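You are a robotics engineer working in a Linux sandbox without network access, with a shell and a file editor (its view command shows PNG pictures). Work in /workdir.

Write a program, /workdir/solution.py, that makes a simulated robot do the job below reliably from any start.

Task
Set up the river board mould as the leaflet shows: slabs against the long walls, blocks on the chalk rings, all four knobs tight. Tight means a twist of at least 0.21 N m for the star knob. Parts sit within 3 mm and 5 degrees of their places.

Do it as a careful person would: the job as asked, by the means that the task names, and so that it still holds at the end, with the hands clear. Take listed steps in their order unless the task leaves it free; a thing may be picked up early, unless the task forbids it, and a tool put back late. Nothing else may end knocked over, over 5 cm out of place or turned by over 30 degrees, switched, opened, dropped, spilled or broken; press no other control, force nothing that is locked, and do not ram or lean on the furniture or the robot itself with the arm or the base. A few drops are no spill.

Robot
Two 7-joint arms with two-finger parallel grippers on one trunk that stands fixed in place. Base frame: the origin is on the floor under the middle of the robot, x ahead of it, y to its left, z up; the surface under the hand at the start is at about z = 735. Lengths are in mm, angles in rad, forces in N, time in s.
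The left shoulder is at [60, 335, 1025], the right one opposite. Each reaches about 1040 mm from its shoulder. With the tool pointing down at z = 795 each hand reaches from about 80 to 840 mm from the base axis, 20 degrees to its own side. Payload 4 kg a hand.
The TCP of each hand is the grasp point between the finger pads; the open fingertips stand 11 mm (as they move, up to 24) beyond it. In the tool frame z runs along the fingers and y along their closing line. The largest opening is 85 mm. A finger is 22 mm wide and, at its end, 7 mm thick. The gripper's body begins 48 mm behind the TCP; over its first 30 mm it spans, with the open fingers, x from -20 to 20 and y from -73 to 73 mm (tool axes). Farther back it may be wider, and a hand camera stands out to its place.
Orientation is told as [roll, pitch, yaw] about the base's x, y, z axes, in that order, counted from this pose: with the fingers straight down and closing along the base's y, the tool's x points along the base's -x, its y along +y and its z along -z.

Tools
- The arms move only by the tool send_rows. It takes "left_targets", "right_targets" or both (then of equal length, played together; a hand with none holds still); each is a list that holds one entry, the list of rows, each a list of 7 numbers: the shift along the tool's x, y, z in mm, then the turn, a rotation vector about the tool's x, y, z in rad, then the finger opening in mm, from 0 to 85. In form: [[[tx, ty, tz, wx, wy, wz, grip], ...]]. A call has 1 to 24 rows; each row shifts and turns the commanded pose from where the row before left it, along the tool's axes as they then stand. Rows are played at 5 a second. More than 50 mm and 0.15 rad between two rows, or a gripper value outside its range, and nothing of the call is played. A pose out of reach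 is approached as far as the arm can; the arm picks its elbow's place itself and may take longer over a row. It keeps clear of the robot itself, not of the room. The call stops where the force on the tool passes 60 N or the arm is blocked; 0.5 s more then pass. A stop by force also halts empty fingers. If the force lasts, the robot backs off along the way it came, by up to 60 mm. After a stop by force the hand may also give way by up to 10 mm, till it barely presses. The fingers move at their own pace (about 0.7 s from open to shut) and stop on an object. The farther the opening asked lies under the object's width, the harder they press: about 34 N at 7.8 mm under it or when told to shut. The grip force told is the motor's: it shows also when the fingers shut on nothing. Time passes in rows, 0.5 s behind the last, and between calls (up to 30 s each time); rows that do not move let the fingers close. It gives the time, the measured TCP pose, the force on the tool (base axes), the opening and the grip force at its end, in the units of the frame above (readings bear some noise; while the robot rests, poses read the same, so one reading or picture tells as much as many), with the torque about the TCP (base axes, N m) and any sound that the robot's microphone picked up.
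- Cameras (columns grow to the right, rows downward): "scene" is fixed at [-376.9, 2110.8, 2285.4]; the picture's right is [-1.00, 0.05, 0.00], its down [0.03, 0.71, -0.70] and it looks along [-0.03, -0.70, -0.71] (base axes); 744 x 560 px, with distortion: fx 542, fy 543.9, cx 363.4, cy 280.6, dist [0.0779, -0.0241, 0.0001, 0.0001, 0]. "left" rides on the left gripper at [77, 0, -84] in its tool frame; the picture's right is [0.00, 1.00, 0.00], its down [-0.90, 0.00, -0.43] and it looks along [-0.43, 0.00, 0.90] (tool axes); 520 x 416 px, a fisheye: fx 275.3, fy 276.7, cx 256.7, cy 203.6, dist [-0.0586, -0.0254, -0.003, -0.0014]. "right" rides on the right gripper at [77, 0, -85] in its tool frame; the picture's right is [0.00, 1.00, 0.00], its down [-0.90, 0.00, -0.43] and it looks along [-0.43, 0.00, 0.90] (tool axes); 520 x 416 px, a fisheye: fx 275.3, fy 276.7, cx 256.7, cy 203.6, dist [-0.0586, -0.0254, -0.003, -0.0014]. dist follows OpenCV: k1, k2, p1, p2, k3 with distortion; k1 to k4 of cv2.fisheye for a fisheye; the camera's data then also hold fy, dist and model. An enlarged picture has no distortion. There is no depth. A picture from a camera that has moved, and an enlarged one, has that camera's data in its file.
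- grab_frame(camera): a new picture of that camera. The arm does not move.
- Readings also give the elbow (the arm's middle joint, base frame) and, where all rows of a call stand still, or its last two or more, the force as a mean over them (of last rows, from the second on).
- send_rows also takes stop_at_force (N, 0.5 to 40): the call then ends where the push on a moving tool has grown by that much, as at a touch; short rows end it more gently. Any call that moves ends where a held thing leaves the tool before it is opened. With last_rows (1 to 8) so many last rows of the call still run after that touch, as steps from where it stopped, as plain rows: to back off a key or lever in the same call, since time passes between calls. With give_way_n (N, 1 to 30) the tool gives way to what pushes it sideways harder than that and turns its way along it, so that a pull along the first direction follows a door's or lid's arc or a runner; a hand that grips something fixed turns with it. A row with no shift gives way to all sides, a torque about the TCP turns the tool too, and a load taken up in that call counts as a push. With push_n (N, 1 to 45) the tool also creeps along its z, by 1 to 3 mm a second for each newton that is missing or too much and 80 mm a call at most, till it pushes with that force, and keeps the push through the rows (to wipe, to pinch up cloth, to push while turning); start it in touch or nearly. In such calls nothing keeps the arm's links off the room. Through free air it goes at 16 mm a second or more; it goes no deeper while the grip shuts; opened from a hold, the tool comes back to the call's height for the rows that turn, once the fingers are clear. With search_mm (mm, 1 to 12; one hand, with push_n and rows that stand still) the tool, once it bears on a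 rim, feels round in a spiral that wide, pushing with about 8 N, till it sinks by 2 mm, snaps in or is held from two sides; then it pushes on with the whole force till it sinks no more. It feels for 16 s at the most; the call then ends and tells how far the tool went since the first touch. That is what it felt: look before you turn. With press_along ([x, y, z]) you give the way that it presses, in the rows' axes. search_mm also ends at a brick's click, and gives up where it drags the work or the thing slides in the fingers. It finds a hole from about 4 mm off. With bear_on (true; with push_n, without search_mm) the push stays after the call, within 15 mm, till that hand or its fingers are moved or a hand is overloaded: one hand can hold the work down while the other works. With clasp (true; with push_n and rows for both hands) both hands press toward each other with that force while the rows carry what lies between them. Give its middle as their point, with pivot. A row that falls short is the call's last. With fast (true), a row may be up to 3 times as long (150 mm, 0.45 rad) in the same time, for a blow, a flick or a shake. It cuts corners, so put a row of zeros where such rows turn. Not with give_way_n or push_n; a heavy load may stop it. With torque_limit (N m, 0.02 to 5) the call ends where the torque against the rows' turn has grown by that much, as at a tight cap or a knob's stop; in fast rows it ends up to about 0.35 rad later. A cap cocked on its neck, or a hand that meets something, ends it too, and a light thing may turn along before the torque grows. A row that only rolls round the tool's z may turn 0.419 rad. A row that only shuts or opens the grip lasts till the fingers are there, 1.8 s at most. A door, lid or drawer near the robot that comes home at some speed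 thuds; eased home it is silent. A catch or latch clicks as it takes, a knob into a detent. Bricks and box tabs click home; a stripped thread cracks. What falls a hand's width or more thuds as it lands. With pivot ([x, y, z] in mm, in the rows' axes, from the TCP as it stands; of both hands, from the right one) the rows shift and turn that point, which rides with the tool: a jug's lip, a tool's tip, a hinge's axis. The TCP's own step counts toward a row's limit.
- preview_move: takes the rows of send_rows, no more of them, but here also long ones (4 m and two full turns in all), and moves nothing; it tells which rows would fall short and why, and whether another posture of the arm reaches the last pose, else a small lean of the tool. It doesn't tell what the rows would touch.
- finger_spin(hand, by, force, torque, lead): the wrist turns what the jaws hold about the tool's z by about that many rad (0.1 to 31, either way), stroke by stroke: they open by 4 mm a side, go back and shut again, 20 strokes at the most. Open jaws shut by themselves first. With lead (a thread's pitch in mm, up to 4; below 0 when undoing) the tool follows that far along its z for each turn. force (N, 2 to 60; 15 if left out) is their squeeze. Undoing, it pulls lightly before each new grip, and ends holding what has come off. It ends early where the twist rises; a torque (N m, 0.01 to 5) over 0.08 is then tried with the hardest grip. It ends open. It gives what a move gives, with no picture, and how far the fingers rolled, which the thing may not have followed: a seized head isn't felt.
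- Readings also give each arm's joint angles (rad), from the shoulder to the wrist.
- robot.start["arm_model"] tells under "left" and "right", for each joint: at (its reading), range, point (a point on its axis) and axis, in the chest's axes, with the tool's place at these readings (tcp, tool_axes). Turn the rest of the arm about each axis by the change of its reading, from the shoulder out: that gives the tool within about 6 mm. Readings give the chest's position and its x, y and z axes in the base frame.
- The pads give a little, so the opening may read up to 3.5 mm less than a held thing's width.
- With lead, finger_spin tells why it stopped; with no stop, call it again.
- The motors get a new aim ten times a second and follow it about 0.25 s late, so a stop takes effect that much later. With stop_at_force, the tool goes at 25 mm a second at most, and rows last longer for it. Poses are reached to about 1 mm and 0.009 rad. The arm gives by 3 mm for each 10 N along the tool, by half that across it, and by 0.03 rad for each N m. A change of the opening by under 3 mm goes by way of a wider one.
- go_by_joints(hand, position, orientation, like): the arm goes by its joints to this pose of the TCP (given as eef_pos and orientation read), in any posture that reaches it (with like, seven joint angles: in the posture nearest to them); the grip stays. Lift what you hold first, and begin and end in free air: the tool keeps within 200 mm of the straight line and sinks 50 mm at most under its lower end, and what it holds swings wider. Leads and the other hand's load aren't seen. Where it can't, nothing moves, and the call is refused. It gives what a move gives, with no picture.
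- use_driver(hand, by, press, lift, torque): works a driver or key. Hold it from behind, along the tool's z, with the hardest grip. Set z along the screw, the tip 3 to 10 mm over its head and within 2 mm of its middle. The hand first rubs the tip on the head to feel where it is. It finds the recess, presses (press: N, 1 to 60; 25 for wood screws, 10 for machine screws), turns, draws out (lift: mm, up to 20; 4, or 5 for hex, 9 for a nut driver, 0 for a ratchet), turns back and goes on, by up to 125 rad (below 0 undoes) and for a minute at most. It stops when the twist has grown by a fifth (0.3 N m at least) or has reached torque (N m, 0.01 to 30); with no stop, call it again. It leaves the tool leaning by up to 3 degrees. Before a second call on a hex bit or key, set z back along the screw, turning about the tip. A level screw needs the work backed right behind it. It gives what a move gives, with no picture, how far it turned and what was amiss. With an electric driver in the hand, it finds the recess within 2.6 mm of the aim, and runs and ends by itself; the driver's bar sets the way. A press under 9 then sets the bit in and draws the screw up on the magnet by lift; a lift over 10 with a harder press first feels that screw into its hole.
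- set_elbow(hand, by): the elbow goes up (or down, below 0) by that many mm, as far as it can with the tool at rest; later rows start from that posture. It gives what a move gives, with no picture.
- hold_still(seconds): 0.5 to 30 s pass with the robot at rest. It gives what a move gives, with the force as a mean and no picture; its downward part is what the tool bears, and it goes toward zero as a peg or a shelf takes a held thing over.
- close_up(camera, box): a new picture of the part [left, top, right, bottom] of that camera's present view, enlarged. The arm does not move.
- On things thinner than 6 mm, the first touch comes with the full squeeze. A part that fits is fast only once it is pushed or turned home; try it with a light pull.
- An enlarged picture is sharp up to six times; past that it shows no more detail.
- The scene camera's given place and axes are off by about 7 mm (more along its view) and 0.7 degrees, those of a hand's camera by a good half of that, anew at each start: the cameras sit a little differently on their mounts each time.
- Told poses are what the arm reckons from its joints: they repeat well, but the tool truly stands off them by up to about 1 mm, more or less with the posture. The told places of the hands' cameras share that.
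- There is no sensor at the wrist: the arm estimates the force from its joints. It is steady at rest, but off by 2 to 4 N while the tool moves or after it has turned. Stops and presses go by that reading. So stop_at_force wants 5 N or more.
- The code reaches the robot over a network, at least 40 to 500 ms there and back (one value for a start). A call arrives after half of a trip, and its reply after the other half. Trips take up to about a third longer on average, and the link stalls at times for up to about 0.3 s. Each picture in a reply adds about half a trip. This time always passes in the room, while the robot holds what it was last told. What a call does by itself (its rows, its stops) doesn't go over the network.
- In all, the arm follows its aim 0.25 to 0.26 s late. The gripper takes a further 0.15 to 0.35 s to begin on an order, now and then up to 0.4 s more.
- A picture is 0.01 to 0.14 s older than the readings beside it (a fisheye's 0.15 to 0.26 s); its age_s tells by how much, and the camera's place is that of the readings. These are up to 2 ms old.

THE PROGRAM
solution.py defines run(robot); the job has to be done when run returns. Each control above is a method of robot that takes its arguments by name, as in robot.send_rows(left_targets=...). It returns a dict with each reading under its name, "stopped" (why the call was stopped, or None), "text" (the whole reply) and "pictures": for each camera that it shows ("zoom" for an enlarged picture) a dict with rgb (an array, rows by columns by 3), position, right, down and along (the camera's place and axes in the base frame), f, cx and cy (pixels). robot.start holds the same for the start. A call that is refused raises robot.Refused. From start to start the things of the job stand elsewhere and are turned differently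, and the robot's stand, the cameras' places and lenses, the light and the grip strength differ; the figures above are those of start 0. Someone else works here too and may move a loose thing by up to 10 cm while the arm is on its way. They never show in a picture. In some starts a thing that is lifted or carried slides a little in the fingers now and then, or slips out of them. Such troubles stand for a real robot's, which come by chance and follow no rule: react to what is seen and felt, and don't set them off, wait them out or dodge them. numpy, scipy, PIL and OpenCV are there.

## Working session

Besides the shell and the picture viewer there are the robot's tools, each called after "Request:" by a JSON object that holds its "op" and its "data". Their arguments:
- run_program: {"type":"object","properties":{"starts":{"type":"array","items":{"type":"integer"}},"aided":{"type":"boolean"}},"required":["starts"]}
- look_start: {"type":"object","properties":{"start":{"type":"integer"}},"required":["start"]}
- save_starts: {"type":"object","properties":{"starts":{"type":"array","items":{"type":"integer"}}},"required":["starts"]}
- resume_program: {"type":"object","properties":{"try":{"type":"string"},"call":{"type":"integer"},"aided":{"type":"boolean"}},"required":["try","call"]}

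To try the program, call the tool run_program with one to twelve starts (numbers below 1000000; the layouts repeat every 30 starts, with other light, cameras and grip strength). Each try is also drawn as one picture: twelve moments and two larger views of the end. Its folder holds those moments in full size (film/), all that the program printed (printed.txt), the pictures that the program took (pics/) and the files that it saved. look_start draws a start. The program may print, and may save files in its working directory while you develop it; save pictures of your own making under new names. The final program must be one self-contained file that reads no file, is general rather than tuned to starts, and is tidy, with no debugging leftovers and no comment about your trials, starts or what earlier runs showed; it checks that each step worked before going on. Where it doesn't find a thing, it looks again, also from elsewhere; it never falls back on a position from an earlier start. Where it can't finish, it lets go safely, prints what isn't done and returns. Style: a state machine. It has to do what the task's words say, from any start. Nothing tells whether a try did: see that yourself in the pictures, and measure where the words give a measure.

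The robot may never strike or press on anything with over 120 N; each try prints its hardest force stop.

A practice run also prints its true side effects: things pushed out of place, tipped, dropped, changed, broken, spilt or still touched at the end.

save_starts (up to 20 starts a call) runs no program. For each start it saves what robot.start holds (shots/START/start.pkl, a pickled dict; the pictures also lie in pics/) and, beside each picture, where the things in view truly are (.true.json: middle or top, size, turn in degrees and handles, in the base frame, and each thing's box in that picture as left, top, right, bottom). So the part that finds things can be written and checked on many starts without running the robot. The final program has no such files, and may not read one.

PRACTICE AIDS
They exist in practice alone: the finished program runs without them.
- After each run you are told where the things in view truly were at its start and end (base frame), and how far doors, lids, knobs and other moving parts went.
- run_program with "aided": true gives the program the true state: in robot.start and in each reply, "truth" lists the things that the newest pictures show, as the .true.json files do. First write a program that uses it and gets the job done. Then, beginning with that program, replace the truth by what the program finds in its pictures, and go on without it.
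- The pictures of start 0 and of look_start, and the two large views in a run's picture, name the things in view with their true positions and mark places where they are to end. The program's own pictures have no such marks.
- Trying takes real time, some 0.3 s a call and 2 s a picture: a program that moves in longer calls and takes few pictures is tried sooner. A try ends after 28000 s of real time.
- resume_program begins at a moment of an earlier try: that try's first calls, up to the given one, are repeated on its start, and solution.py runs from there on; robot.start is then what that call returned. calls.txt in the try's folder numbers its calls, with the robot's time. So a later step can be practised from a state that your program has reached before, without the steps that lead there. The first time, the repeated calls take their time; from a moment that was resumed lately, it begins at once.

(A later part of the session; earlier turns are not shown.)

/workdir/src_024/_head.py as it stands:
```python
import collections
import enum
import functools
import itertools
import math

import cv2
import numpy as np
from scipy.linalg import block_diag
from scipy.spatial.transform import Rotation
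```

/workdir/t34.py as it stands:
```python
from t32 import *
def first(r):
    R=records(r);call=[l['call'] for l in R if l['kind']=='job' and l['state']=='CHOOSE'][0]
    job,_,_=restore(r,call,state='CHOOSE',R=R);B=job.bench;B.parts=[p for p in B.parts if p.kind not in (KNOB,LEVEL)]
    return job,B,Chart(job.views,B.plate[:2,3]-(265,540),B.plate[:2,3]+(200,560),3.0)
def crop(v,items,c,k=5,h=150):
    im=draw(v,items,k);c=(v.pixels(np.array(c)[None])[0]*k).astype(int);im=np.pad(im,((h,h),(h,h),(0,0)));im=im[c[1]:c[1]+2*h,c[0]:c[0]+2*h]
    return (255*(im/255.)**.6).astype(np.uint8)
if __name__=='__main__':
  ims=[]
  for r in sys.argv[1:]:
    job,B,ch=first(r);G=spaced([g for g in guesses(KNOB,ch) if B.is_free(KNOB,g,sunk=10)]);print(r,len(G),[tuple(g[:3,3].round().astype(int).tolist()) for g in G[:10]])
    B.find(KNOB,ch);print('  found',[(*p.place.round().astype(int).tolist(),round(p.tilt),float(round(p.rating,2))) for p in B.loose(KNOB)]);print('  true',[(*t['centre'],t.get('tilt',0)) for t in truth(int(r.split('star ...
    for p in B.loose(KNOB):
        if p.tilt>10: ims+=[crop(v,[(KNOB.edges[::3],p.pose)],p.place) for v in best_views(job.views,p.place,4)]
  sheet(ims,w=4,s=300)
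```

```bash
cd /workdir && wc -l src/* && cat build.py && cat src/_head.py && cat src/e_find.py
```

```text
    14 src/_head.py
   106 src/a_geom.py
    81 src/b_view.py
   203 src/c_edges.py
   195 src/d_parts.py
   270 src/e_find.py
   188 src/f_arm.py
   278 src/g_bench.py
   316 src/h_plan.py
    72 src/h_screw.py
   532 src/i_job.py
  2255 total
import glob,sys
s=''.join(open(f).read() for f in ['/workdir/src/_head.py']+sorted(glob.glob('/workdir/src/[a-z]*.py')))
for a in sys.argv[1:]: s+=open(a).read()
open('/workdir/solution.py','w').write(s.rstrip()+'\n');compile(s,'s','exec');print(len(s.split('\n')),'lines')
import collections
import enum
import functools
import itertools
import math
import operator

import cv2
import numpy as np
from scipy.linalg import block_diag
from scipy.spatial import cKDTree
from scipy.spatial.transform import Rotation


# ---------------------------------------------------------------- finding things in pictures

class Chart:
    """A level grid over a part of the table, onto which pictures are laid."""

    def __init__(self, views, low, high, cell):
        self.views, self.cell = views, cell
        self.xy = np.stack(np.meshgrid(np.arange(low[0], high[0], cell), np.arange(low[1], high[1], cell),
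                                       indexing="ij"), -1)

    def layers(self, images, z, slant=1.35):
        """The images as they fall on the level z, and where each of them tells something."""
        points = np.dstack([self.xy, np.full(self.xy.shape[:2], z)])
        layers, seen = [], []
        for view, image in zip(self.views, images):
            pixels = view.pixels(points)
            layers.append(view.sample(pixels, image))
            seen.append(view.shows(pixels) & (np.linalg.norm(self.xy - view.eye[:2], axis=2) < slant * (view.eye[2] - z)))
        return np.array(layers), np.array(seen)

    def coloured(self, colour, z):
        """How well the pictures agree that something of this colour lies at the level z."""
        return agreed(*self.layers([colour(*view.tint) for view in self.views], z))

    def share(self, colour, z):
        """The share of the pictures that show this colour at the level z."""
        layers, seen = self.layers([colour(*view.tint) for view in self.views], z)
        return (layers * seen).sum(0) / np.maximum(seen.sum(0), 1)

    def stencil(self, length, width, yaw, band):
        """A turned rectangle (with no width, a disc) and the band round it, each summing to one."""
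        reach = math.ceil((math.hypot(length, width) / 2 + 1.5 * band) / self.cell)
        offsets = np.moveaxis(np.mgrid[-reach:reach + 1, -reach:reach + 1], 0, -1) * self.cell @ about(EZ, yaw)[:2, :2]
        out = (np.abs(offsets) - [length / 2, width / 2]).max(2) if width else np.linalg.norm(offsets, axis=2) - length / 2
        inside = np.clip(0.5 - out / self.cell, 0, 1)
        around = np.clip(0.5 - (out - band) / self.cell, 0, 1) - inside
        return np.float32(inside / inside.sum()), np.float32(around / around.sum())

    def peaks(self, score, least, apart):
        """The cells where the score is highest within a distance, best first."""
        tops = (score > least) & (score >= cv2.dilate(score, np.ones([2 * round(apart / self.cell) + 1] * 2, np.uint8)))
        return sorted(map(tuple, np.argwhere(tops)), key=lambda cell: -score[cell])

    def patches(self, image, length, width, least, band=8.0):
        """Where a patch of this size stands out in the image: score, place and yaw, best first."""
        yaws = np.arange(0, 180, math.degrees(min(0.1, 12 / length))) if width else [0.0]
        scores = np.array([spread_over(image, np.subtract(*self.stencil(length, width, yaw, band))) for yaw in yaws])
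        score, best = scores.max(0), scores.argmax(0)
        return [(score[cell], self.xy[cell], yaws[best[cell]]) for cell in self.peaks(score, least, 12)]


def agreed(layers, seen):
    count = seen.sum(0)
    mean = (layers * seen).sum(0) / np.maximum(count, 1)
    return np.float32((mean + np.where(seen, layers, 1).min(0) * (count > 0)) / 2)


def spread_over(image, stencil):
    return cv2.filter2D(np.float32(image), -1, stencil, borderType=cv2.BORDER_CONSTANT)


def spot_plate(views):
    """The pose of the white plate on the wooden board, roughly, or None."""
    chart = Chart(views, (150, -550), (950, 550), 5.0)
    warmth = [np.log((view.rgb[..., 0] + 10) / (view.rgb[..., 2] + 10)) for view in views]
    layers, seen = chart.layers(warmth, PLATE_Z, 3.0)
    layers -= np.array([np.percentile(layer[where], 30) for layer, where in zip(layers, seen)])[:, None, None]
    share = seen / np.maximum(seen.sum(0), 1)
    white = (np.exp(-(layers / 0.17) ** 2) * share).sum(0) + 0.6 * ~seen.any(0)
    wood = (np.exp(-((layers - 0.42) / 0.2) ** 2) * share).sum(0)
    best, pose = 0.12, None
    for yaw in np.arange(-90, 90, 3.0):
        inside, around = chart.stencil(170, 310, yaw, 20)
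        score = spread_over(white, inside) ** 3 * spread_over(wood, around)
        cell = np.unravel_index(score.argmax(), score.shape)
        if score[cell] > best:
            best, pose = score[cell], frame([*chart.xy[cell], PLATE_Z], about(EZ, yaw)) @ frame(-PLATE_MIDDLE)
    return pose


def fit_camera(arm, plate, views):
    """Set the arm's camera mount and white balance from views of the plate. Gives the plate's pose and the fit."""
    fits = []
    for shift in ((0, 0, 0), (0, 12, 0), (0, -12, 0), (10, 0, 0), (-10, 0, 0)):
        arm.mount = arm.told_mount
        pose, _ = fit_mount(arm, rim(PLATE_OUTLINE, 0, 1, 8, sign=-1), plate @ frame(shift), views, (12, 10, 8, 6, 4, 3, 2))
        fits.append((*fit_mount(arm, plate_edges(), pose, views, (2, 1.5, 1.5, 1, 1, 1)), arm.mount))
        if fits[-1][1] > 0.85:
            break
    pose, quality, arm.mount = max(fits, key=lambda fit: fit[1])
    for view in views:
        view.clear = view.clear_pixels()
    arm.white = white_of(views, pose)
    return pose, quality


def white_of(views, plate):
    """The colour that the white plate has in these views."""
    points = carry(plate, [[x, y, 0] for x in range(-50, 51, 10) for y in range(-120, 121, 10)])
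    colours = np.vstack([view.sample(view.pixels(points))[view.shows(view.pixels(points))] for view in views])
    colours = colours[colours.max(1) <= max(245, np.percentile(colours.max(1), 10))]
    return np.median(colours / colours.mean(1, keepdims=True), 0)


def best_views(views, place, count=5):
    """The views that show a place from nearest and most steeply."""
    showing = [view for view in views if view.shows(view.pixels(place[None]))[0]]
    return sorted(showing, key=lambda view: size(view.eye - place) ** 2 / (view.eye[2] - place[2]))[:count]


def colour_match(kind, pose, views, blockers=()):
    """The share of a part's upper side that has its colour in the views."""
    points = carry(pose, kind.cloud[::len(kind.cloud) // 150] * 0.75)
    shares = []
    for view in views:
        pixels = view.pixels(points)
        clear = view.shows(pixels) & ~hidden_by(blockers, view.eye, points)
        shares.append(kind.colour(*view.sample(pixels[clear], np.dstack(view.tint)).T))
    shares = np.concatenate(shares + [[]])
    return float(shares.mean()) if len(shares) else 0.0


def bar_guesses(chart, highest):
    """Poses of bars from pairs of dark holes in bright grey."""
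    levels = np.arange(TABLE_Z + 10, highest, 6.0)
    around = chart.stencil(13, 0, 0, 3)[1]
    ring = np.uint8(around > around.max() / 2)
    scores = []
    for z in levels:
        light, seen = chart.layers([cv2.GaussianBlur(view.tint[2], (0, 0), 1) for view in chart.views], z, 1.0)
        contrast = np.array([np.clip(1 - (layer + 0.1) / (cv2.erode(layer, ring) + 0.1), 0, 1) for layer in light])
        scores.append(agreed(contrast, seen) * ramp(spread_over(chart.coloured(is_grey, z), around), 0.4, 0.8))
    score, best = np.max(scores, 0), np.argmax(scores, 0)
    holes = [(score[cell], np.r_[chart.xy[cell], levels[best[cell]]]) for cell in chart.peaks(score, 0.1, 8)[:30]]
    pairs = [(min(s, t), a, b) for (s, a), (t, b) in itertools.combinations(holes, 2) if abs(size(a - b) - 2 * STUD_X) < 7]
    return [frame((a + b) / 2 - BAR.height / 2 * EZ, swing(unit((a - b) * [1, 1, 0]), a - b) @ about(EZ, heading(a - b)))
            for _, a, b in sorted(pairs, key=lambda pair: -pair[0])[:6]]


def guesses(kind, chart):
    """Rough poses at which an upright part of this kind may lie, best first."""
    if kind is BAR:
        return bar_guesses(chart, PLATE_Z + 16)
    found = []
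    length, width = (kind.length - 2, 0) if kind.round else (kind.length, min(kind.width, 42))
    for floor in (BOARD_Z, TABLE_Z + 3, PLATE_Z, PLATE_Z + 18):
        image = chart.coloured(kind.colour, floor + kind.height - (4 if kind.round else 0))
        found += [(score, frame([*xy, floor + kind.height / 2], about(EZ, yaw)))
                  for score, xy, yaw in chart.patches(image, length, width, 0.15 if kind is KNOB else 0.3)[:20]]
    return [pose for _, pose in sorted(found, key=lambda entry: -entry[0])]


def tumbled_guesses(kind, chart, known):
    """Rough poses of a long part that has fallen, from the space that all views show in its colour beside known parts."""
    if kind is BAR:
        return bar_guesses(chart, PLATE_Z + 70)
    clouds = [carry(part.pose, part.kind.hull) for part in known if part.kind.colour is kind.colour]
    images = [kind.colour(*view.tint) * view.beside(clouds) for view in chart.views]
    levels = np.arange(TABLE_Z + 4, PLATE_Z + 80, 6.0)
    volume = np.array([agreed(*chart.layers(images, z)) for z in levels])
    level, row, column = np.nonzero(volume > 0.6)
    points, found = np.c_[chart.xy[row, column], levels[level]], []
    for _, xy, yaw in chart.patches(volume.max(0), 0.9 * kind.length, 36, 0.2):
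        near = points[(np.abs((points[:, :2] - xy) @ about(EZ, yaw)[:2, :2]) < (kind.length / 2 + 12, 32)).all(1)]
        if len(near) > 50:
            axis = np.linalg.eigh(np.cov(near.T))[1][:, -1]
            found.append(frame(near.mean(0), swing(axis * [1, 1, 0], axis) @ about(EZ, heading(axis))))
    return found


def spaced(poses):
    """The poses without those that lie close to an earlier one."""
    kept = []
    for pose in poses:
        if all(size(pose[:2, 3] - other[:2, 3]) > 14 for other in kept):
            kept.append(pose)
    return kept


def best_fit(kind, starts, views, blockers, prior, reach=6.0, edges=None, known=0.0):
    """Fit a part from several first guesses. Gives the best pose and how well edges and colour agree with it.

    Glare can wash a colour out, so for a part that is known to be there the colour counts as at least that good.
    """
    edges = kind.edges if edges is None else edges
    rough = [fit_pose(edges, start, views, reach * np.array([1, 0.7, 0.45, 0.3]), prior, blockers) for start in starts]
    rough.sort(key=lambda fit: -fit[1] * (0.3 + colour_match(kind, fit[0], views, blockers)))
    fine = [fit_pose(edges, pose, views, (1.5, 1.0, 1.0), prior, blockers) for pose, _ in rough[:3]]
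    rated = [(pose, share * max(known, ramp(colour_match(kind, pose, views, blockers), 0.2, 0.6))) for pose, share in fine]
    return max(rated, key=lambda fit: fit[1])


def grooves_sorted(kind, pose, views):
    """The pose, turned end for end if it is a long wall's and the views show the grooves on its other side."""
    if kind is not LONG_WALL:
        return pose
    x, y, z = kind.edges[:, :3].T
    grooves = kind.edges[(np.abs(np.abs(x) - GROOVE_Y) < 7.1) & (y > 2) & (y < 7.9) & (z > 19.9)]
    ways = spun(pose, 0, 180)
    this, other = (fit_pose(grooves, way, views, (1.5, 1.0), stiffness(0.3, 0.01))[1] for way in ways)
    return ways[other > this + 0.15]


def spun(pose, *angles):
    return [pose @ frame(rot=about(EZ, angle)) for angle in angles]


def upright_starts(kind, guess):
    return spun(guess, *{SLAB: (0, 180), KNOB: (0, 20, 40)}.get(kind, (0,)))


def tipped_turns(kind):
    """The ways in which a round part can lie other than upright."""
    return [about(EZ, yaw) @ about(EY, tilt) @ about(EZ, spin) for yaw in range(0, 360, 30)
            for tilt in kind.rests[1:] for spin in ((0, 30) if kind is KNOB else (0,)) if tilt < 180 or not yaw]


def polished(fit, again):
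    """A fit, made again from round its own result for as long as that gains."""
    better = again(fit[0])
    return polished(better, again) if better[1] > fit[1] + 0.01 else fit


def fit_tipped(kind, starts, views, blockers):
    """Fit a round part that does not stand upright."""
    def nudged(pose):
        ways = [frame(pose[:3, 3] + shift, about(EZ, yaw) @ pose[:3, :3])
                for shift in (0 * EX, 5 * EX, -5 * EX, 5 * EY, -5 * EY) for yaw in (-25, 0, 25)]
        return best_fit(kind, ways + spun(pose, 30), views, blockers, level_play(8, 10), 4.0)

    fit = best_fit(kind, starts, views, blockers, level_play(8, 10))
    return polished(fit, nudged) if fit[1] > 0.25 and fit[0][2, 2] < 0.9 else fit


def fit_tumbled(kind, guess, views, blockers):
    """Fit a long part that may lie with any of its sides up."""
    nudges = [frame(shift) for shift in np.vstack([np.diag([8, 4, 4]), np.diag([-8, -4, -4]), 22 * EX, -22 * EX])]
    nudges += [frame(rot=about(EX, roll)) for roll in (-30, -12, 0, 12, 30)]

    def nudged(pose):
        return best_fit(kind, [pose @ nudge for nudge in nudges], views, blockers, stiffness(8, 10))

    def merit(fit):
        """A slab's underside has no rings that could be missed, so it fits more easily."""
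        return fit[1] + 0.15 * (kind is SLAB and fit[0][2, 2] > 0.7)

    fits = [nudged(way @ frame(rot=about(EX, roll))) for way in upright_starts(kind, guess)
            for roll in range(0, 360 if kind in (LONG_WALL, SLAB) else 180, 90)]
    return max((polished(fit, nudged) for fit in sorted(fits, key=merit)[-3:]), key=merit)


def regions(chart, image, least_area):
    """The enclosing rectangles (pose, length, width) of the large connected regions of an image, largest first."""
    mask = cv2.morphologyEx(np.uint8(image > 0.4), cv2.MORPH_OPEN, np.ones((3, 3), np.uint8))
    outlines = cv2.findContours(mask, cv2.RETR_EXTERNAL, cv2.CHAIN_APPROX_NONE)[0]
    found = []
    for outline in sorted(outlines, key=cv2.contourArea, reverse=True):
        if cv2.contourArea(outline) * chart.cell ** 2 > least_area:
            middle, sides, yaw = cv2.minAreaRect(np.float32(chart.xy[outline[:, 0, 1], outline[:, 0, 0]]))
            found.append((frame([*middle, 0], about(EZ, yaw)), *sides))
    return found


def slide_onto(edges, starts, views, reach):
    """Fit a level outline from several first guesses. Gives the best pose and the share of edges found."""
    prior = stiffness([50, 50, 0.05], [0.01, 0.01, 20])
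    return max((fit_pose(edges, start, views, reach * np.array([1, 0.7, 0.5, 0.3, 0.2, 0.12]), prior)
                for start in starts), key=lambda fit: fit[1])
```

```bash
cd /workdir && cat src/d_parts.py && cat t35.py
```

```text
# ---------------------------------------------------------------- the kit and the gripper, in mm

TABLE_Z, BOARD_Z, PLATE_Z = 735.0, 753.0, 769.0
STUD_X, STUD_Y, STUD_HEIGHT = 68.0, 55.0, 61.0
STUDS = [(sx * STUD_X, sy * STUD_Y) for sy in (-1, 1) for sx in (-1, 1)]
GROOVE_Y, RECESS_Y, RECESS_DEPTH = 108.0, -152.0, 3.0
PLATE_OUTLINE, PLATE_MIDDLE = rectangle(-85, 85, -175, 135), np.array([0.0, -20.0, 0.0])
BOARD_OUTLINE, TO_TABLE_EDGE = rectangle(-165, 165, -375, 375), 200.0
TUB_LENGTH, TUB_WIDTH, TUB_Z, CLOTH_Z = 310.0, 240.0, 820.0, 765.0
SLAB_BACK, RING_Y = -23.0, -5.0
LIVE_EDGE = [(100, 15.3), (90, 17.5), (80, 19.3), (70, 20.7), (60, 21.3), (50, 21.5), (40, 22.3), (30, 24.0),
             (20, 25.3), (10, 25.3), (0, 24.0), (-10, 21.0), (-20, 17.0), (-30, 14.3), (-40, 14.0), (-50, 14.7),
             (-60, 15.3), (-80, 15.5), (-100, 15.3)]
KNOB_FLATS, KNOB_TIPS, KNOB_PITCH = 27.6, 31.9, 1.0
FINGER_THICKNESS = 14.0


def tip_reach(gap):
    """How far the fingertips stand beyond the TCP at an opening."""
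    return min(24.3, math.sqrt(56.9 ** 2 - (gap / 2 - 5.4) ** 2) - 32.1)


def gripper_boxes(gap):
    """The gripper, the wrist and the camera as boxes in the tool frame; the first four are the fingers."""
    tip, half = tip_reach(gap), gap / 2
    sided = [([-11, half, tip - 38], [11, half + 7.5, tip]),
             ([-9, half + 7, tip - 38], [9, half + FINGER_THICKNESS, tip - 5]),
             ([-19.5, half, tip - 56], [19.5, half + 16, tip - 38]),
             ([-14, half + 10, tip - 56], [14, half + 28, tip - 38]),
             ([-19.5, min(half, 8), -90], [19.5, 61 + 0.15 * gap, tip - 56])]
    boxes = [box_between(np.multiply(low, [1, s, 1]), np.multiply(high, [1, s, 1]))
             for low, high in sided for s in (-1, 1)]
    return boxes + [box_between([-32, -42, -100], [32, 42, -60.5]), box_between([-46, -46, -300], [46, 46, -100])]


@functools.cache
def gripper_points(gap):
    """Points on the gripper, its wrist and its camera; all but the fingers are taken a little larger."""
    points = []
    for index, (middle, half) in enumerate(gripper_boxes(gap) + [box_between([40, -16, -118], [100, 16, -74])]):
        half = half + (0 if index < 4 else 2)
        step = 3 if index < 4 else 5 if index < 10 else 12
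        grid = np.stack(np.meshgrid(*[np.linspace(-h, h, math.ceil(2 * h / step) + 1) for h in half]), -1).reshape(-1, 3)
        points.append(carry(middle, grid[np.isclose(np.abs(grid), half).any(1)]))
    return np.vstack(points)


def plate_edges(studs_from=3.0):
    studs = [uprights(circle(2.8, x, y), studs_from, STUD_HEIGHT - 3, 2.5) for x, y in STUDS]
    return np.vstack([rim(PLATE_OUTLINE, 0, 1, 8, sign=-1), mark(circle(17, 0, RECESS_Y), 0, 1, sign=1)] + studs)


def long_wall_marks():
    return [mark(circle(4, x, 0, 16), 20 * up, up, weight=2) for x in (-STUD_Y, STUD_Y) for up in (-1, 1)]


def slab_marks():
    return [mark(circle(radius, x, RING_Y), 11, 1, sign)
            for x in (-STUD_Y, STUD_Y) for radius, sign in ((13.0, 1), (14.3, -1))]


def bar_marks():
    return [mark(circle(4.3, x, 0, 20), 5 * up, up, sign=1) for x in (-STUD_X, STUD_X) for up in (-1, 1)]


def knob_marks():
    return [mark(circle(6.8), 10, 1, sign=-1, weight=2), mark(circle(3.4, count=16), 10, 1, sign=1, weight=2),
            mark(circle(3.2, count=16), -10, -1, sign=1)]


def level_marks():
    return [mark(circle(3.7, count=16), 7.5, 1, sign=-1), mark(circle(7.2), 7.5, 1, sign=-1),
            mark(circle(7.7), 7.5, 1, sign=1)]


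def grooved_outline():
    notches = [(sx * x, y) for sx in (1, -1) for x, y in [(115, 8), (115, 3), (101, 3), (101, 8)][::sx]]
    return np.array([(-125, -8), (125, -8), (125, 8)] + notches + [(-125, 8)], float)


def star_outline():
    angles = np.arange(72) * np.pi / 36
    radii = 14.95 - 1.35 * np.cos(6 * angles)
    return np.c_[radii * np.cos(angles), radii * np.sin(angles)]


def tub_outline(length, width, corner=30.0):
    arc = circle(corner, count=24)
    return arc + np.sign(arc + 1e-3 * np.roll(arc, -1, 0)) * [length / 2 - corner, width / 2 - corner]


def tub_edges():
    return np.vstack([mark(tub_outline(TUB_LENGTH - 7, TUB_WIDTH - 7, 26), 0, 1, 1, 8),
                      mark(tub_outline(TUB_LENGTH, TUB_WIDTH), 0, 1, -1, 8)])


def is_red(red, blue, light):
    return ramp(red + blue / 2, 0.2, 0.38)


def is_walnut(red, blue, light):
    return ramp(red + blue / 2, 0.04, 0.1) * ramp(red + blue / 2, 0.42, 0.3)


def is_blue(red, blue, light):
    return ramp(blue - red, 0.3, 0.6)


def is_green(red, blue, light):
    return ramp(blue, -0.25, -0.5) * ramp(red, 0, -0.08)


def is_pine(red, blue, light):
    return ramp(red - blue, 0.14, 0.24) * ramp(np.abs(red + blue / 2), 0.12, 0.06)


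def is_grey(red, blue, light):
    return ramp(np.abs(red) + np.abs(blue), 0.28, 0.14)


def is_black(red, blue, light):
    brass = ramp(blue, -0.3, -0.45) * ramp(red, -0.03, 0.05)
    dark = ramp(light - 0.8 * np.minimum(blue, 0), 0.8, 0.4)
    return np.maximum(brass, dark * ramp(np.abs(red) + np.maximum(blue, 0), 0.26, 0.16))


class Kind:
    """A sort of part: prisms (outline, low, high) with marks on them, and a colour.

    It looks the same after a turn of `period` degrees, and the fingers reach down its sides by one of `depths`.
    """

    def __init__(self, name, prisms, colour, marks, period, depths, edge_radius=1.0):
        self.name, self.colour, self.depths = name, colour, depths
        self.spins = range(0, 360, period)
        self.cloud = np.vstack([surface_points(*layer) for layer in prisms])
        low, high = self.cloud.min(0), self.cloud.max(0)
        self.length, self.width, self.height = np.round(high - low, 1)
        self.hull = (low + high) / 2 + LATTICE * (high - low) / 2
        self.round = self.length < 40
        step = 1.5 if self.round else 4.0
        self.body = np.vstack([prism(*layer, step) for layer in prisms])
        self.body[:, 18] = edge_radius
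        self.edges = np.vstack([self.body, *marks])
        self.box = box_between(low * 0.8, high * 0.8) if self.round else box_between(low, high)

    @property
    def seated_edges(self):
        """The edges to go by in the mould, where studs stand in the holes of the long walls."""
        return self.body if self is LONG_WALL else self.edges

    def lying(self, rot, foot):
        """The pose in which the part, turned like this, touches a level floor with its middle over a point of it."""
        return frame(foot + min(-(self.cloud @ rot[2]).min(), KNOB_FLATS / 2 if self is KNOB else math.inf) * EZ, rot)

    @property
    def rests(self):
        """The tilts at which it can lie on a level floor."""
        return {KNOB: (0, 57, 90, 180), SLAB: (0, 90, 180)}.get(self, (0, 90))

    def settled(self, rot):
        """The nearest way to lie on a level floor."""
        side = unit(rot[2] * [self.round, 1, 0])
        ups = [math.cos(tilt) * EZ + math.sin(tilt) * side for tilt in np.radians(self.rests)]
        return swing(rot @ max(ups, key=lambda up: up @ rot[2]), EZ) @ rot


LONG_WALL = Kind("long wall", [(grooved_outline(), -20, 20)], is_red, long_wall_marks(), 360, (27, 18))
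SHORT_WALL = Kind("short wall", [(rectangle(-64, 64, -6, 6), -20, 20)], is_red, (), 180, (27, 18))
SLAB = Kind("slab", [(np.array([(-100, SLAB_BACK), (100, SLAB_BACK)] + LIVE_EDGE), -11, 11)], is_walnut,
            slab_marks(), 360, (14, 8))
BLOCK = Kind("block", [(circle(12, count=48), -9, 9)], is_blue, (), 15, (13,), 2.0)
BAR = Kind("clamp bar", [(rectangle(-86, 86, -12, 12), -5, 5)], is_grey, bar_marks(), 180, (8,))
KNOB = Kind("knob", [(star_outline(), 1, 10), (circle(9), -10, 1)], is_black, knob_marks(), 15, (13,), 2.5)
LEVEL = Kind("spirit level", [(circle(16, count=48), -7.5, 7)], is_green, level_marks(), 15, (8.5,))
KIT = {LONG_WALL: 2, SHORT_WALL: 2, SLAB: 2, BLOCK: 4, BAR: 2, KNOB: 4, LEVEL: 1}


class Slot:
    """A place that the leaflet shows, in the plate's frame. What guides the part in rises `entry` above it."""

    def __init__(self, name, kind, place, yaw, entry):
        self.name, self.kind, self.entry = f"{name} {kind.name}".strip(), kind, entry
        self.pose = frame(place, about(EZ, yaw))


SIDES, ENDS = {"near": -1, "far": 1}, {"right": -1, "left": 1}
CORNERS = {f"{side} {end}": (x, y) for side, x in SIDES.items() for end, y in ENDS.items()}
LEAFLET = ([Slot(name, LONG_WALL, (STUD_X * x, 0, 20), 90 * x, STUD_HEIGHT) for name, x in SIDES.items()]
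           + [Slot(name, SHORT_WALL, (0, GROOVE_Y * y, 20), 0, 40) for name, y in ENDS.items()]
           + [Slot(name, SLAB, (37 * x, 0, 11), 90 * x, 40) for name, x in SIDES.items()]
           + [Slot(name, BLOCK, (42 * x, STUD_Y * y, 31), 0, 0) for name, (x, y) in CORNERS.items()]
           + [Slot(name, BAR, (0, STUD_Y * y, 45), 0, 21) for name, y in ENDS.items()]
           + [Slot(name, KNOB, (STUD_X * x, STUD_Y * y, 60), 0, 11) for name, (x, y) in CORNERS.items()]
           + [Slot("", LEVEL, (0, RECESS_Y, 7.5 - RECESS_DEPTH), 0, RECESS_DEPTH)])
from t34 import *
for r in sys.argv[1:]:
    job,B,ch=first(r);t0=time.time();o=[]
    for k in (KNOB,LEVEL):
        for g in spaced([g for g in guesses(k,ch) if B.is_free(k,g,sunk=10)])[:KIT[k]+5]:
            p,q=B.locate(k,g,best_views(job.views,g[:3,3],4));T=[t for t in truth(int(r.split('start')[1])) if kind_of(t) is k]
            d,t=min((size(p[:3,3]-t['centre']),t.get('tilt',0)) for t in T) if T else (99,0);tl=angle_between(p[:3,2],EZ)
            if d<20: o.append(f'{k.name[0]}{q:.2f}/d{d:.0f}'+(f'/t{tl:.0f}:{t}' if tl>1 or t else ''))
            elif q>0.33: o.append(f'[{k.name[0]}{q:.2f} t{tl:.0f} {p[0,3]:.0f},{p[1,3]:.0f}]')
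    print(r[9:],'%.0fs'%(time.time()-t0),*o,flush=True)
```

```bash
cd /workdir && cat src/g_bench.py && cat t34.py
```

```text
# ---------------------------------------------------------------- what stands on the table

class Part:
    """One part of the kit, and how well the pictures bear it out. Its slot is None as long as it lies loose."""

    def __init__(self, kind, pose, rating=1.0):
        self.kind, self.pose, self.rating = kind, pose, rating
        self.slot, self.look, self.screwing, self.moved_aside = None, None, None, False

    @property
    def place(self):
        return self.pose[:3, 3]

    @property
    def tilt(self):
        return angle_between(self.pose[:3, 2], EZ)

    @property
    def roll(self):
        """By how many degrees, in quarter turns, a long part would have to turn about its length to be upright."""
        return 0 if self.kind.round else round(math.atan2(-self.pose[2, 1], self.pose[2, 2]) / (math.pi / 2)) % 4 * 90

    def nearest_way(self, target):
        """The target, turned so that the part, which looks the same that way, need turn the least."""
        if self.kind.round:
            return frame(target[:3, 3], swing(self.pose[:3, 2], target[:3, 2]) @ self.pose[:3, :3])
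        return max(spun(target, *self.kind.spins), key=lambda way: way[:3, 0] @ self.pose[:3, 0])

    def sits_at(self, target, leeway=0.0):
        distance, angle = apart(self.pose, self.nearest_way(target))
        return distance < {BLOCK: 1.5, LEVEL: 1.7}.get(self.kind, 2.5) + leeway and angle < 4.0


class Relief:
    """The height of all that stands on the table, on a millimetre grid, also widened by 1 to 7 mm."""

    CORNER, SHAPE = np.array([50, -850]), (1100, 1700)

    def __init__(self, patches, clouds):
        heights = np.full(self.SHAPE, TABLE_Z * 10, np.uint16)
        for outline in sorted(patches, key=lambda outline: outline[0, 2]):
            cv2.fillConvexPoly(heights, np.int32(np.round(outline[:, :2] - self.CORNER)[:, ::-1]), int(outline[0, 2] * 10))
        for cloud in clouds:
            np.maximum.at(heights, self.cells(cloud), np.uint16(cloud[:, 2] * 10))
        self.widened = [cv2.morphologyEx(heights, cv2.MORPH_CLOSE, np.ones((3, 3), np.uint8))]
        for margin in range(7):
            shape = cv2.MORPH_RECT if margin % 2 else cv2.MORPH_CROSS
            self.widened.append(cv2.dilate(self.widened[-1], cv2.getStructuringElement(shape, (3, 3))))

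    def cells(self, points):
        return tuple(np.clip(np.round(points[:, :2] - self.CORNER).astype(int), 0, np.subtract(self.SHAPE, 1)).T)

    def under(self, points, margin=0):
        return self.widened[margin][self.cells(points)] / 10

    def room(self, tool, gap):
        """How many mm the gripper could be off to a side at this pose before it meets something; -1 if it does."""
        points = carry(tool, gripper_points(round(gap)))
        points = points[points[:, 2] - 0.8 < self.under(points, 7)]
        for margin in range(8):
            if (points[:, 2] - 0.8 < self.under(points, margin)).any():
                return margin - 1
        return 7


class Bench:
    """The plate, the board under it, the parts, and the other things that the hands must keep clear of."""

    def __init__(self, plate):
        self.plate, self.board, self.parts, self.clutter = plate, None, [], []

    def loose(self, kind=None):
        return [part for part in self.parts if kind in (None, part.kind) and part.slot is None]

    def seated(self, kind=None):
        return [part for part in self.parts if kind in (None, part.kind) and part.slot]

    def on_plate(self, part):
        return self.floors(part.place[None])[0] > BOARD_Z + 5

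    def hemming(self, part):
        """The loose parts close beside a part, nearest first."""
        surface = cKDTree(carry(part.pose, part.kind.cloud[::10]))
        gaps = {other: surface.query(carry(other.pose, other.kind.cloud[::10]))[0].min()
                for other in self.loose() if other is not part}
        return [other for other in sorted(gaps, key=lambda other: (other.moved_aside, gaps[other])) if gaps[other] < 25]

    def open_slots(self):
        filled = [part.slot for part in self.parts]
        return [slot for slot in LEAFLET if slot not in filled]

    def guides(self, kind):
        """The parts in the mould that set the place of a part of this kind."""
        return self.seated({SHORT_WALL: LONG_WALL, SLAB: LONG_WALL, BLOCK: SLAB}[kind]) if kind in (SHORT_WALL, SLAB, BLOCK) else []

    def target(self, slot):
        """The pose for a slot, as the plate and the parts in the mould stand now."""
        pose, guides = self.plate @ slot.pose, self.guides(slot.kind)

        def nearest(part, *points):
            return min(carry(part.pose, points), key=lambda point: size(point - pose[:3, 3]))

        if slot.kind is BLOCK and guides:
            slab = min(guides, key=lambda part: size(part.place - pose[:3, 3]))
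            pose[:2, 3] += 0.6 * (nearest(slab, (STUD_Y, RING_Y, 0), (-STUD_Y, RING_Y, 0)) - pose[:3, 3])[:2]
        if slot.kind is SHORT_WALL and len(guides) == 2:
            a, b = (nearest(wall, (GROOVE_Y, 0, 0), (-GROOVE_Y, 0, 0)) for wall in guides)
            pose = frame([*(a + b)[:2] / 2, pose[2, 3]], about(EZ, wrapped(heading(a - b), 180)))
        return pose

    def goals(self, kind):
        return [(slot, self.target(slot)) for slot in self.open_slots() if slot.kind is kind]

    def blockers(self, *without):
        return [placed([part.kind.box], part.pose)[0] for part in self.parts if part not in without]

    def relief(self, *without):
        patches = [outline_at(self.plate, PLATE_OUTLINE), outline_at(self.board, BOARD_OUTLINE)]
        patches += [outline_at(self.plate, circle(3, x, y, 8), STUD_HEIGHT) for x, y in STUDS]
        patches += [outline_at(self.plate, rectangle(112 + 0.5 * z, 450, -230, 190), z - 24) for z in range(0, 300, 10)]
        return Relief(patches + self.clutter, [carry(part.pose, part.kind.cloud) for part in self.parts if part not in without])

    def move_plate(self, pose):
        for part in self.parts:
            if part.slot:
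                part.pose = pose @ inverse(self.plate) @ part.pose
        self.plate = pose

    def mould_edges(self):
        return np.vstack([plate_edges()] + [moved_edges(wall.kind.body, inverse(self.plate) @ wall.pose, 0.3)
                                            for wall in self.seated(LONG_WALL)])

    def measure_plate(self, views):
        """Fit the plate, with the walls that are on it, anew. False if it is not where it was."""
        near, far = (fit_pose(self.mould_edges(), self.plate, views, reaches, level_play(play), self.blockers())
                     for play, reaches in ((1.5, (2.0, 1.5, 1.0)), (8.0, (8, 6, 4, 2.5, 1.5, 1.0))))
        pose, quality = far if far[1] > near[1] + 0.05 else near
        if quality > 0.35:
            self.move_plate(pose)
        return quality > 0.35

    def find_plate_again(self, views):
        """Look for the plate, with all that is on it, where it covers the board. False if it was not found."""
        chart = Chart(views, self.plate[:2, 3] - 330, self.plate[:2, 3] + 330, 5.0)
        yaw, starts = heading(self.plate[:3, 0]), [self.plate]
        for _, xy, along in chart.patches(1 - chart.share(is_pine, PLATE_Z), *np.ptp(PLATE_OUTLINE, axis=0), 0.1, 18)[:3]:
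            middle = frame([*xy, PLATE_Z], about(EZ, yaw + wrapped(along - yaw, 180)))
            starts += [middle @ frame(shift - PLATE_MIDDLE) for shift in itertools.product((-12, 0, 12), (-30, -15, 0, 15, 30), [0])]
        pose, quality = slide_onto(self.mould_edges(), starts, views, 12)
        if quality > 0.35:
            self.move_plate(pose)
        return quality > 0.35 and self.measure_plate(views)

    def refresh(self, part, views):
        """Fit a part anew that lies in the mould and has hardly moved. False if it does not show there."""
        pose, quality = fit_pose(part.kind.seated_edges, part.pose, views, (2.5, 1.5, 1.0), level_play(1.5), self.blockers(part))
        if quality > 0.35:
            part.pose = pose
        return quality > 0.35

    def fit_gripped(self, part, tool, view):
        """Fit a part on which the pads have just shut, and keep how its edges show, to tell later if it has slid."""
        blockers, part.look = self.blockers(part), None
        prior = stiffness([1 if part.kind.round else 0.3, 2, 0.1], [1, 0.1, 8 if part.kind is KNOB else 1.5], tool[:3, :3])
        pose, rating = best_fit(part.kind, [part.pose], [view], blockers, prior, 3.0, known=0.9)
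        if rating > 0.5:
            part.pose, part.look = pose, edges_as_seen(part.kind.edges, pose, view, blockers)
            part.look[:, 17] *= 1 + 3 * (part.look[:, 3:6] @ pose[:3, :3].T @ tool[:3, 1]) ** 2

    def fit_held(self, part, tool, view):
        """Fit a part between the pads. They can let it slide, and swing about their line. True if it has."""
        blockers, axes = self.blockers(part), tool[:3, :3]
        firm, loose = stiffness([0.4, 1, 0.15], [0.5, 0.15, 0.7], axes), stiffness([3, 1, 5], [0.5, 8, 0.7], axes)
        steady = best_fit(part.kind, [part.pose], [view], blockers, firm, 2.5, part.look, 0.9)
        starts = [tool @ frame([0, 0, drop], about(EY, swung)) @ inverse(tool) @ part.pose
                  for drop, swung in itertools.product((0, 5, 11), (0, -6, 6, -14, 14))]
        slid = best_fit(part.kind, starts, [view], blockers, loose, 4.0, part.look, 0.9)
        seen_shift = size(np.cross(slid[0][:3, 3] - steady[0][:3, 3], unit(part.place - view.eye)))
        swung = apart(steady[0], slid[0])[1] > (5 if part.kind.round else 1.5)
        clearly = slid[1] > steady[1] + 0.08 and (seen_shift > 1.2 or swung)
        part.pose, part.rating = slid if clearly else steady
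        return clearly or part.rating < 0.5

    def map_surroundings(self, views):
        """Find the board, and the large blue things beside it: cloths, one of them in a tub."""
        chart = Chart(views, self.plate[:2, 3] - (330, 700), self.plate[:2, 3] + (330, 700), 5.0)
        boards = chart.patches(chart.share(is_pine, BOARD_Z), *np.ptp(BOARD_OUTLINE, axis=0), 0.2, 18)
        if not boards:
            raise Setback("the board was not found")
        _, xy, yaw = boards[0]
        self.board = slide_onto(rim(BOARD_OUTLINE, 0, 1, 10), [frame([*xy, BOARD_Z], about(EZ, yaw))], views, 8)[0]
        self.clutter = []
        for pose, length, width in regions(chart, chart.coloured(is_blue, CLOTH_Z), 5000):
            starts = [frame([*(pose[:2, 3] + shift), TUB_Z], about(EZ, heading(self.board[:3, 0]) + yaw))
                      for shift in itertools.product(range(-44, 45, 22), repeat=2) for yaw in (0, 90)]
            tub, quality = slide_onto(tub_edges(), starts, best_views(views, shifted(pose, TUB_Z * EZ)[:3, 3] * [1, 0.8, 1], 4), 14)
            self.clutter.append(outline_at(tub, tub_outline(TUB_LENGTH + 2, TUB_WIDTH + 2), 2) if quality > 0.42 else
                                outline_at(pose, rectangle(-length / 2, length / 2, -width / 2, width / 2), CLOTH_Z))

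    def floors(self, points, *without):
        """The height of what lies under each of the points: the table, the board, the plate or a slab in the mould."""
        heights = np.full(len(points), TABLE_Z)
        slabs = [(rectangle(-100, 100, SLAB_BACK, 16), slab.pose @ frame(SLAB.height / 2 * EZ))
                 for slab in self.seated(SLAB) if slab not in without]
        for outline, top in [(BOARD_OUTLINE, self.board), (PLATE_OUTLINE, self.plate)] + slabs:
            local = carry(inverse(top), points)[:, :2]
            heights[((local > outline.min(0) + 1) & (local < outline.max(0) - 1)).all(1)] = top[2, 3]
        return heights

    def is_open(self, place):
        """Whether a place is over the table, and neither in the clutter nor on the leaflet."""
        x, y, _ = carry(inverse(self.plate), place)
        if x > 112 and -230 < y < 190 or place[2] > PLATE_Z + 80 or place[0] < self.board[0, 3] - TO_TABLE_EDGE:
            return False
        return all(cv2.pointPolygonTest(np.float32(outline[:, :2]), tuple(place[:2]), True) < -10 for outline in self.clutter)

    def is_free(self, kind, pose, *without, sunk=4.0):
        """Whether a part could lie here without reaching into the board or into another part."""
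        points = carry(pose, kind.cloud[::len(kind.cloud) // 300] * 0.8)
        return self.is_open(pose[:3, 3]) and (points[:, 2] + sunk < self.floors(points, *without)).mean() < 0.02 and all(
            (np.abs(carry(inverse(middle), points)) < half).all(1).mean() < 0.15 for middle, half in self.blockers(*without))

    def locate(self, kind, guess, views, *without, tumbled=False):
        """Fit a part near a guess: standing upright, unless it fits clearly better lying another way or leaning."""
        blockers = self.blockers(*without) + [box_between([*BOARD_OUTLINE[0], -20], [*BOARD_OUTLINE[2], -1], self.board)]

        def lying(turns, near):
            return [kind.lying(rot, np.r_[near[:2, 3], self.floors(near[None, :3, 3], *without)]) for rot in turns]

        def explains(rest, free):
            alike = angle_between(free[0][:3, 2], rest[0][:3, 2]) < 3.5 and abs((free[0] - rest[0])[2, 3]) < 7
            return rest[1] > free[1] - (0.25 if alike else 0.1) and self.is_free(kind, rest[0], *without)

        upright, = lying([about(EZ, heading(guess[:3, 0]))], guess)
        best = best_fit(kind, upright_starts(kind, upright), views, blockers, level_play(8, 10))
        if kind.round:
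            turns = [rot for rot in tipped_turns(kind) if best[1] < 0.6 or rot[2, 2] < -0.9]
            tipped = fit_tipped(kind, lying(turns + [kind.settled(guess[:3, :3])], guess), views, blockers)
            return tipped if tipped[1] > best[1] + 0.05 else best
        free = (fit_tumbled(kind, guess, views, blockers) if tumbled else
                best_fit(kind, upright_starts(kind, guess), views, blockers, stiffness([8, 8, 3], 10)))
        if not explains(best, free):
            best = best_fit(kind, lying([kind.settled(free[0][:3, :3])], free[0]), views, blockers, level_play(8, 10))
        pose, rating = best if explains(best, free) else free
        if kind is not SLAB and pose[2, 2] < -0.1:
            pose = pose @ frame(rot=about(EY, 180))
        return grooves_sorted(kind, pose, views), rating

    def find(self, kind, chart, thorough=True):
        """Add the parts of a kind that are missing, as far as the chart's views show them."""
        def fits(places, **options):
            return [self.locate(kind, guess, best_views(chart.views, guess[:3, 3], 4), **options) for guess in places]

        found = fits(spaced([guess for guess in guesses(kind, chart) if self.is_free(kind, guess, sunk=10)])[:self.missing(kind) + 5])
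        self.accept(kind, found, 0.4 if kind.round else 0.62)
        if thorough and self.missing(kind) and not kind.round:
            places = spaced([guess for guess in tumbled_guesses(kind, chart, self.parts) if self.is_open(guess[:3, 3])])
            self.accept(kind, found + fits(places[:3], tumbled=True), 0.4)

    def accept(self, kind, fits, least):
        for pose, rating in sorted(fits, key=lambda fit: -fit[1]):
            if self.missing(kind) and rating > least and self.is_free(kind, pose, sunk=8):
                self.parts.append(Part(kind, pose, rating))

    def missing(self, kind):
        """How many more parts of a kind to look for. Shadows can pass for knobs, so doubtful ones don't count."""
        return KIT[kind] - sum(part.kind is kind and (kind is not KNOB or part.rating > 0.52) for part in self.parts)


def outline_at(pose, outline, z=0.0):
    return np.c_[carry(pose, np.c_[outline, np.zeros(len(outline))])[:, :2], np.full(len(outline), pose[2, 3] + z)]


def moved_edges(edges, pose, weight):
    turned = (edges[:, :15].reshape(-1, 5, 3) @ pose[:3, :3].T).reshape(-1, 15)
    return np.hstack([turned[:, :3] + pose[:3, 3], turned[:, 3:], edges[:, 15:] * [1, 1, weight, 1]])


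from t32 import *
def first(r):
    R=records(r);call=[l['call'] for l in R if l['kind']=='job' and l['state']=='CHOOSE'][0]
    job,_,_=restore(r,call,state='CHOOSE',R=R);B=job.bench;B.parts=[p for p in B.parts if p.kind not in (KNOB,LEVEL)]
    return job,B,Chart(job.views,B.plate[:2,3]-(265,540),B.plate[:2,3]+(200,560),3.0)
def crop(v,items,c,k=5,h=150):
    im=draw(v,items,k);c=(v.pixels(np.array(c)[None])[0]*k).astype(int);im=np.pad(im,((h,h),(h,h),(0,0)));im=im[c[1]:c[1]+2*h,c[0]:c[0]+2*h]
    return (255*(im/255.)**.6).astype(np.uint8)
if __name__=='__main__':
  ims=[]
  for r in sys.argv[1:]:
    job,B,ch=first(r);G=spaced([g for g in guesses(KNOB,ch) if B.is_free(KNOB,g,sunk=10)]);print(r,len(G),[tuple(g[:3,3].round().astype(int).tolist()) for g in G[:10]])
    B.find(KNOB,ch);print('  found',[(*p.place.round().astype(int).tolist(),round(p.tilt),float(round(p.rating,2))) for p in B.loose(KNOB)]);print('  true',[(*t['centre'],t.get('tilt',0)) for t in truth(int(r.split('start')[1])) if 'knob' in t['name']])
    for p in B.loose(KNOB):
        if p.tilt>10: ims+=[crop(v,[(KNOB.edges[::3],p.pose)],p.place) for v in best_views(job.views,p.place,4)]
  sheet(ims,w=4,s=300)
```

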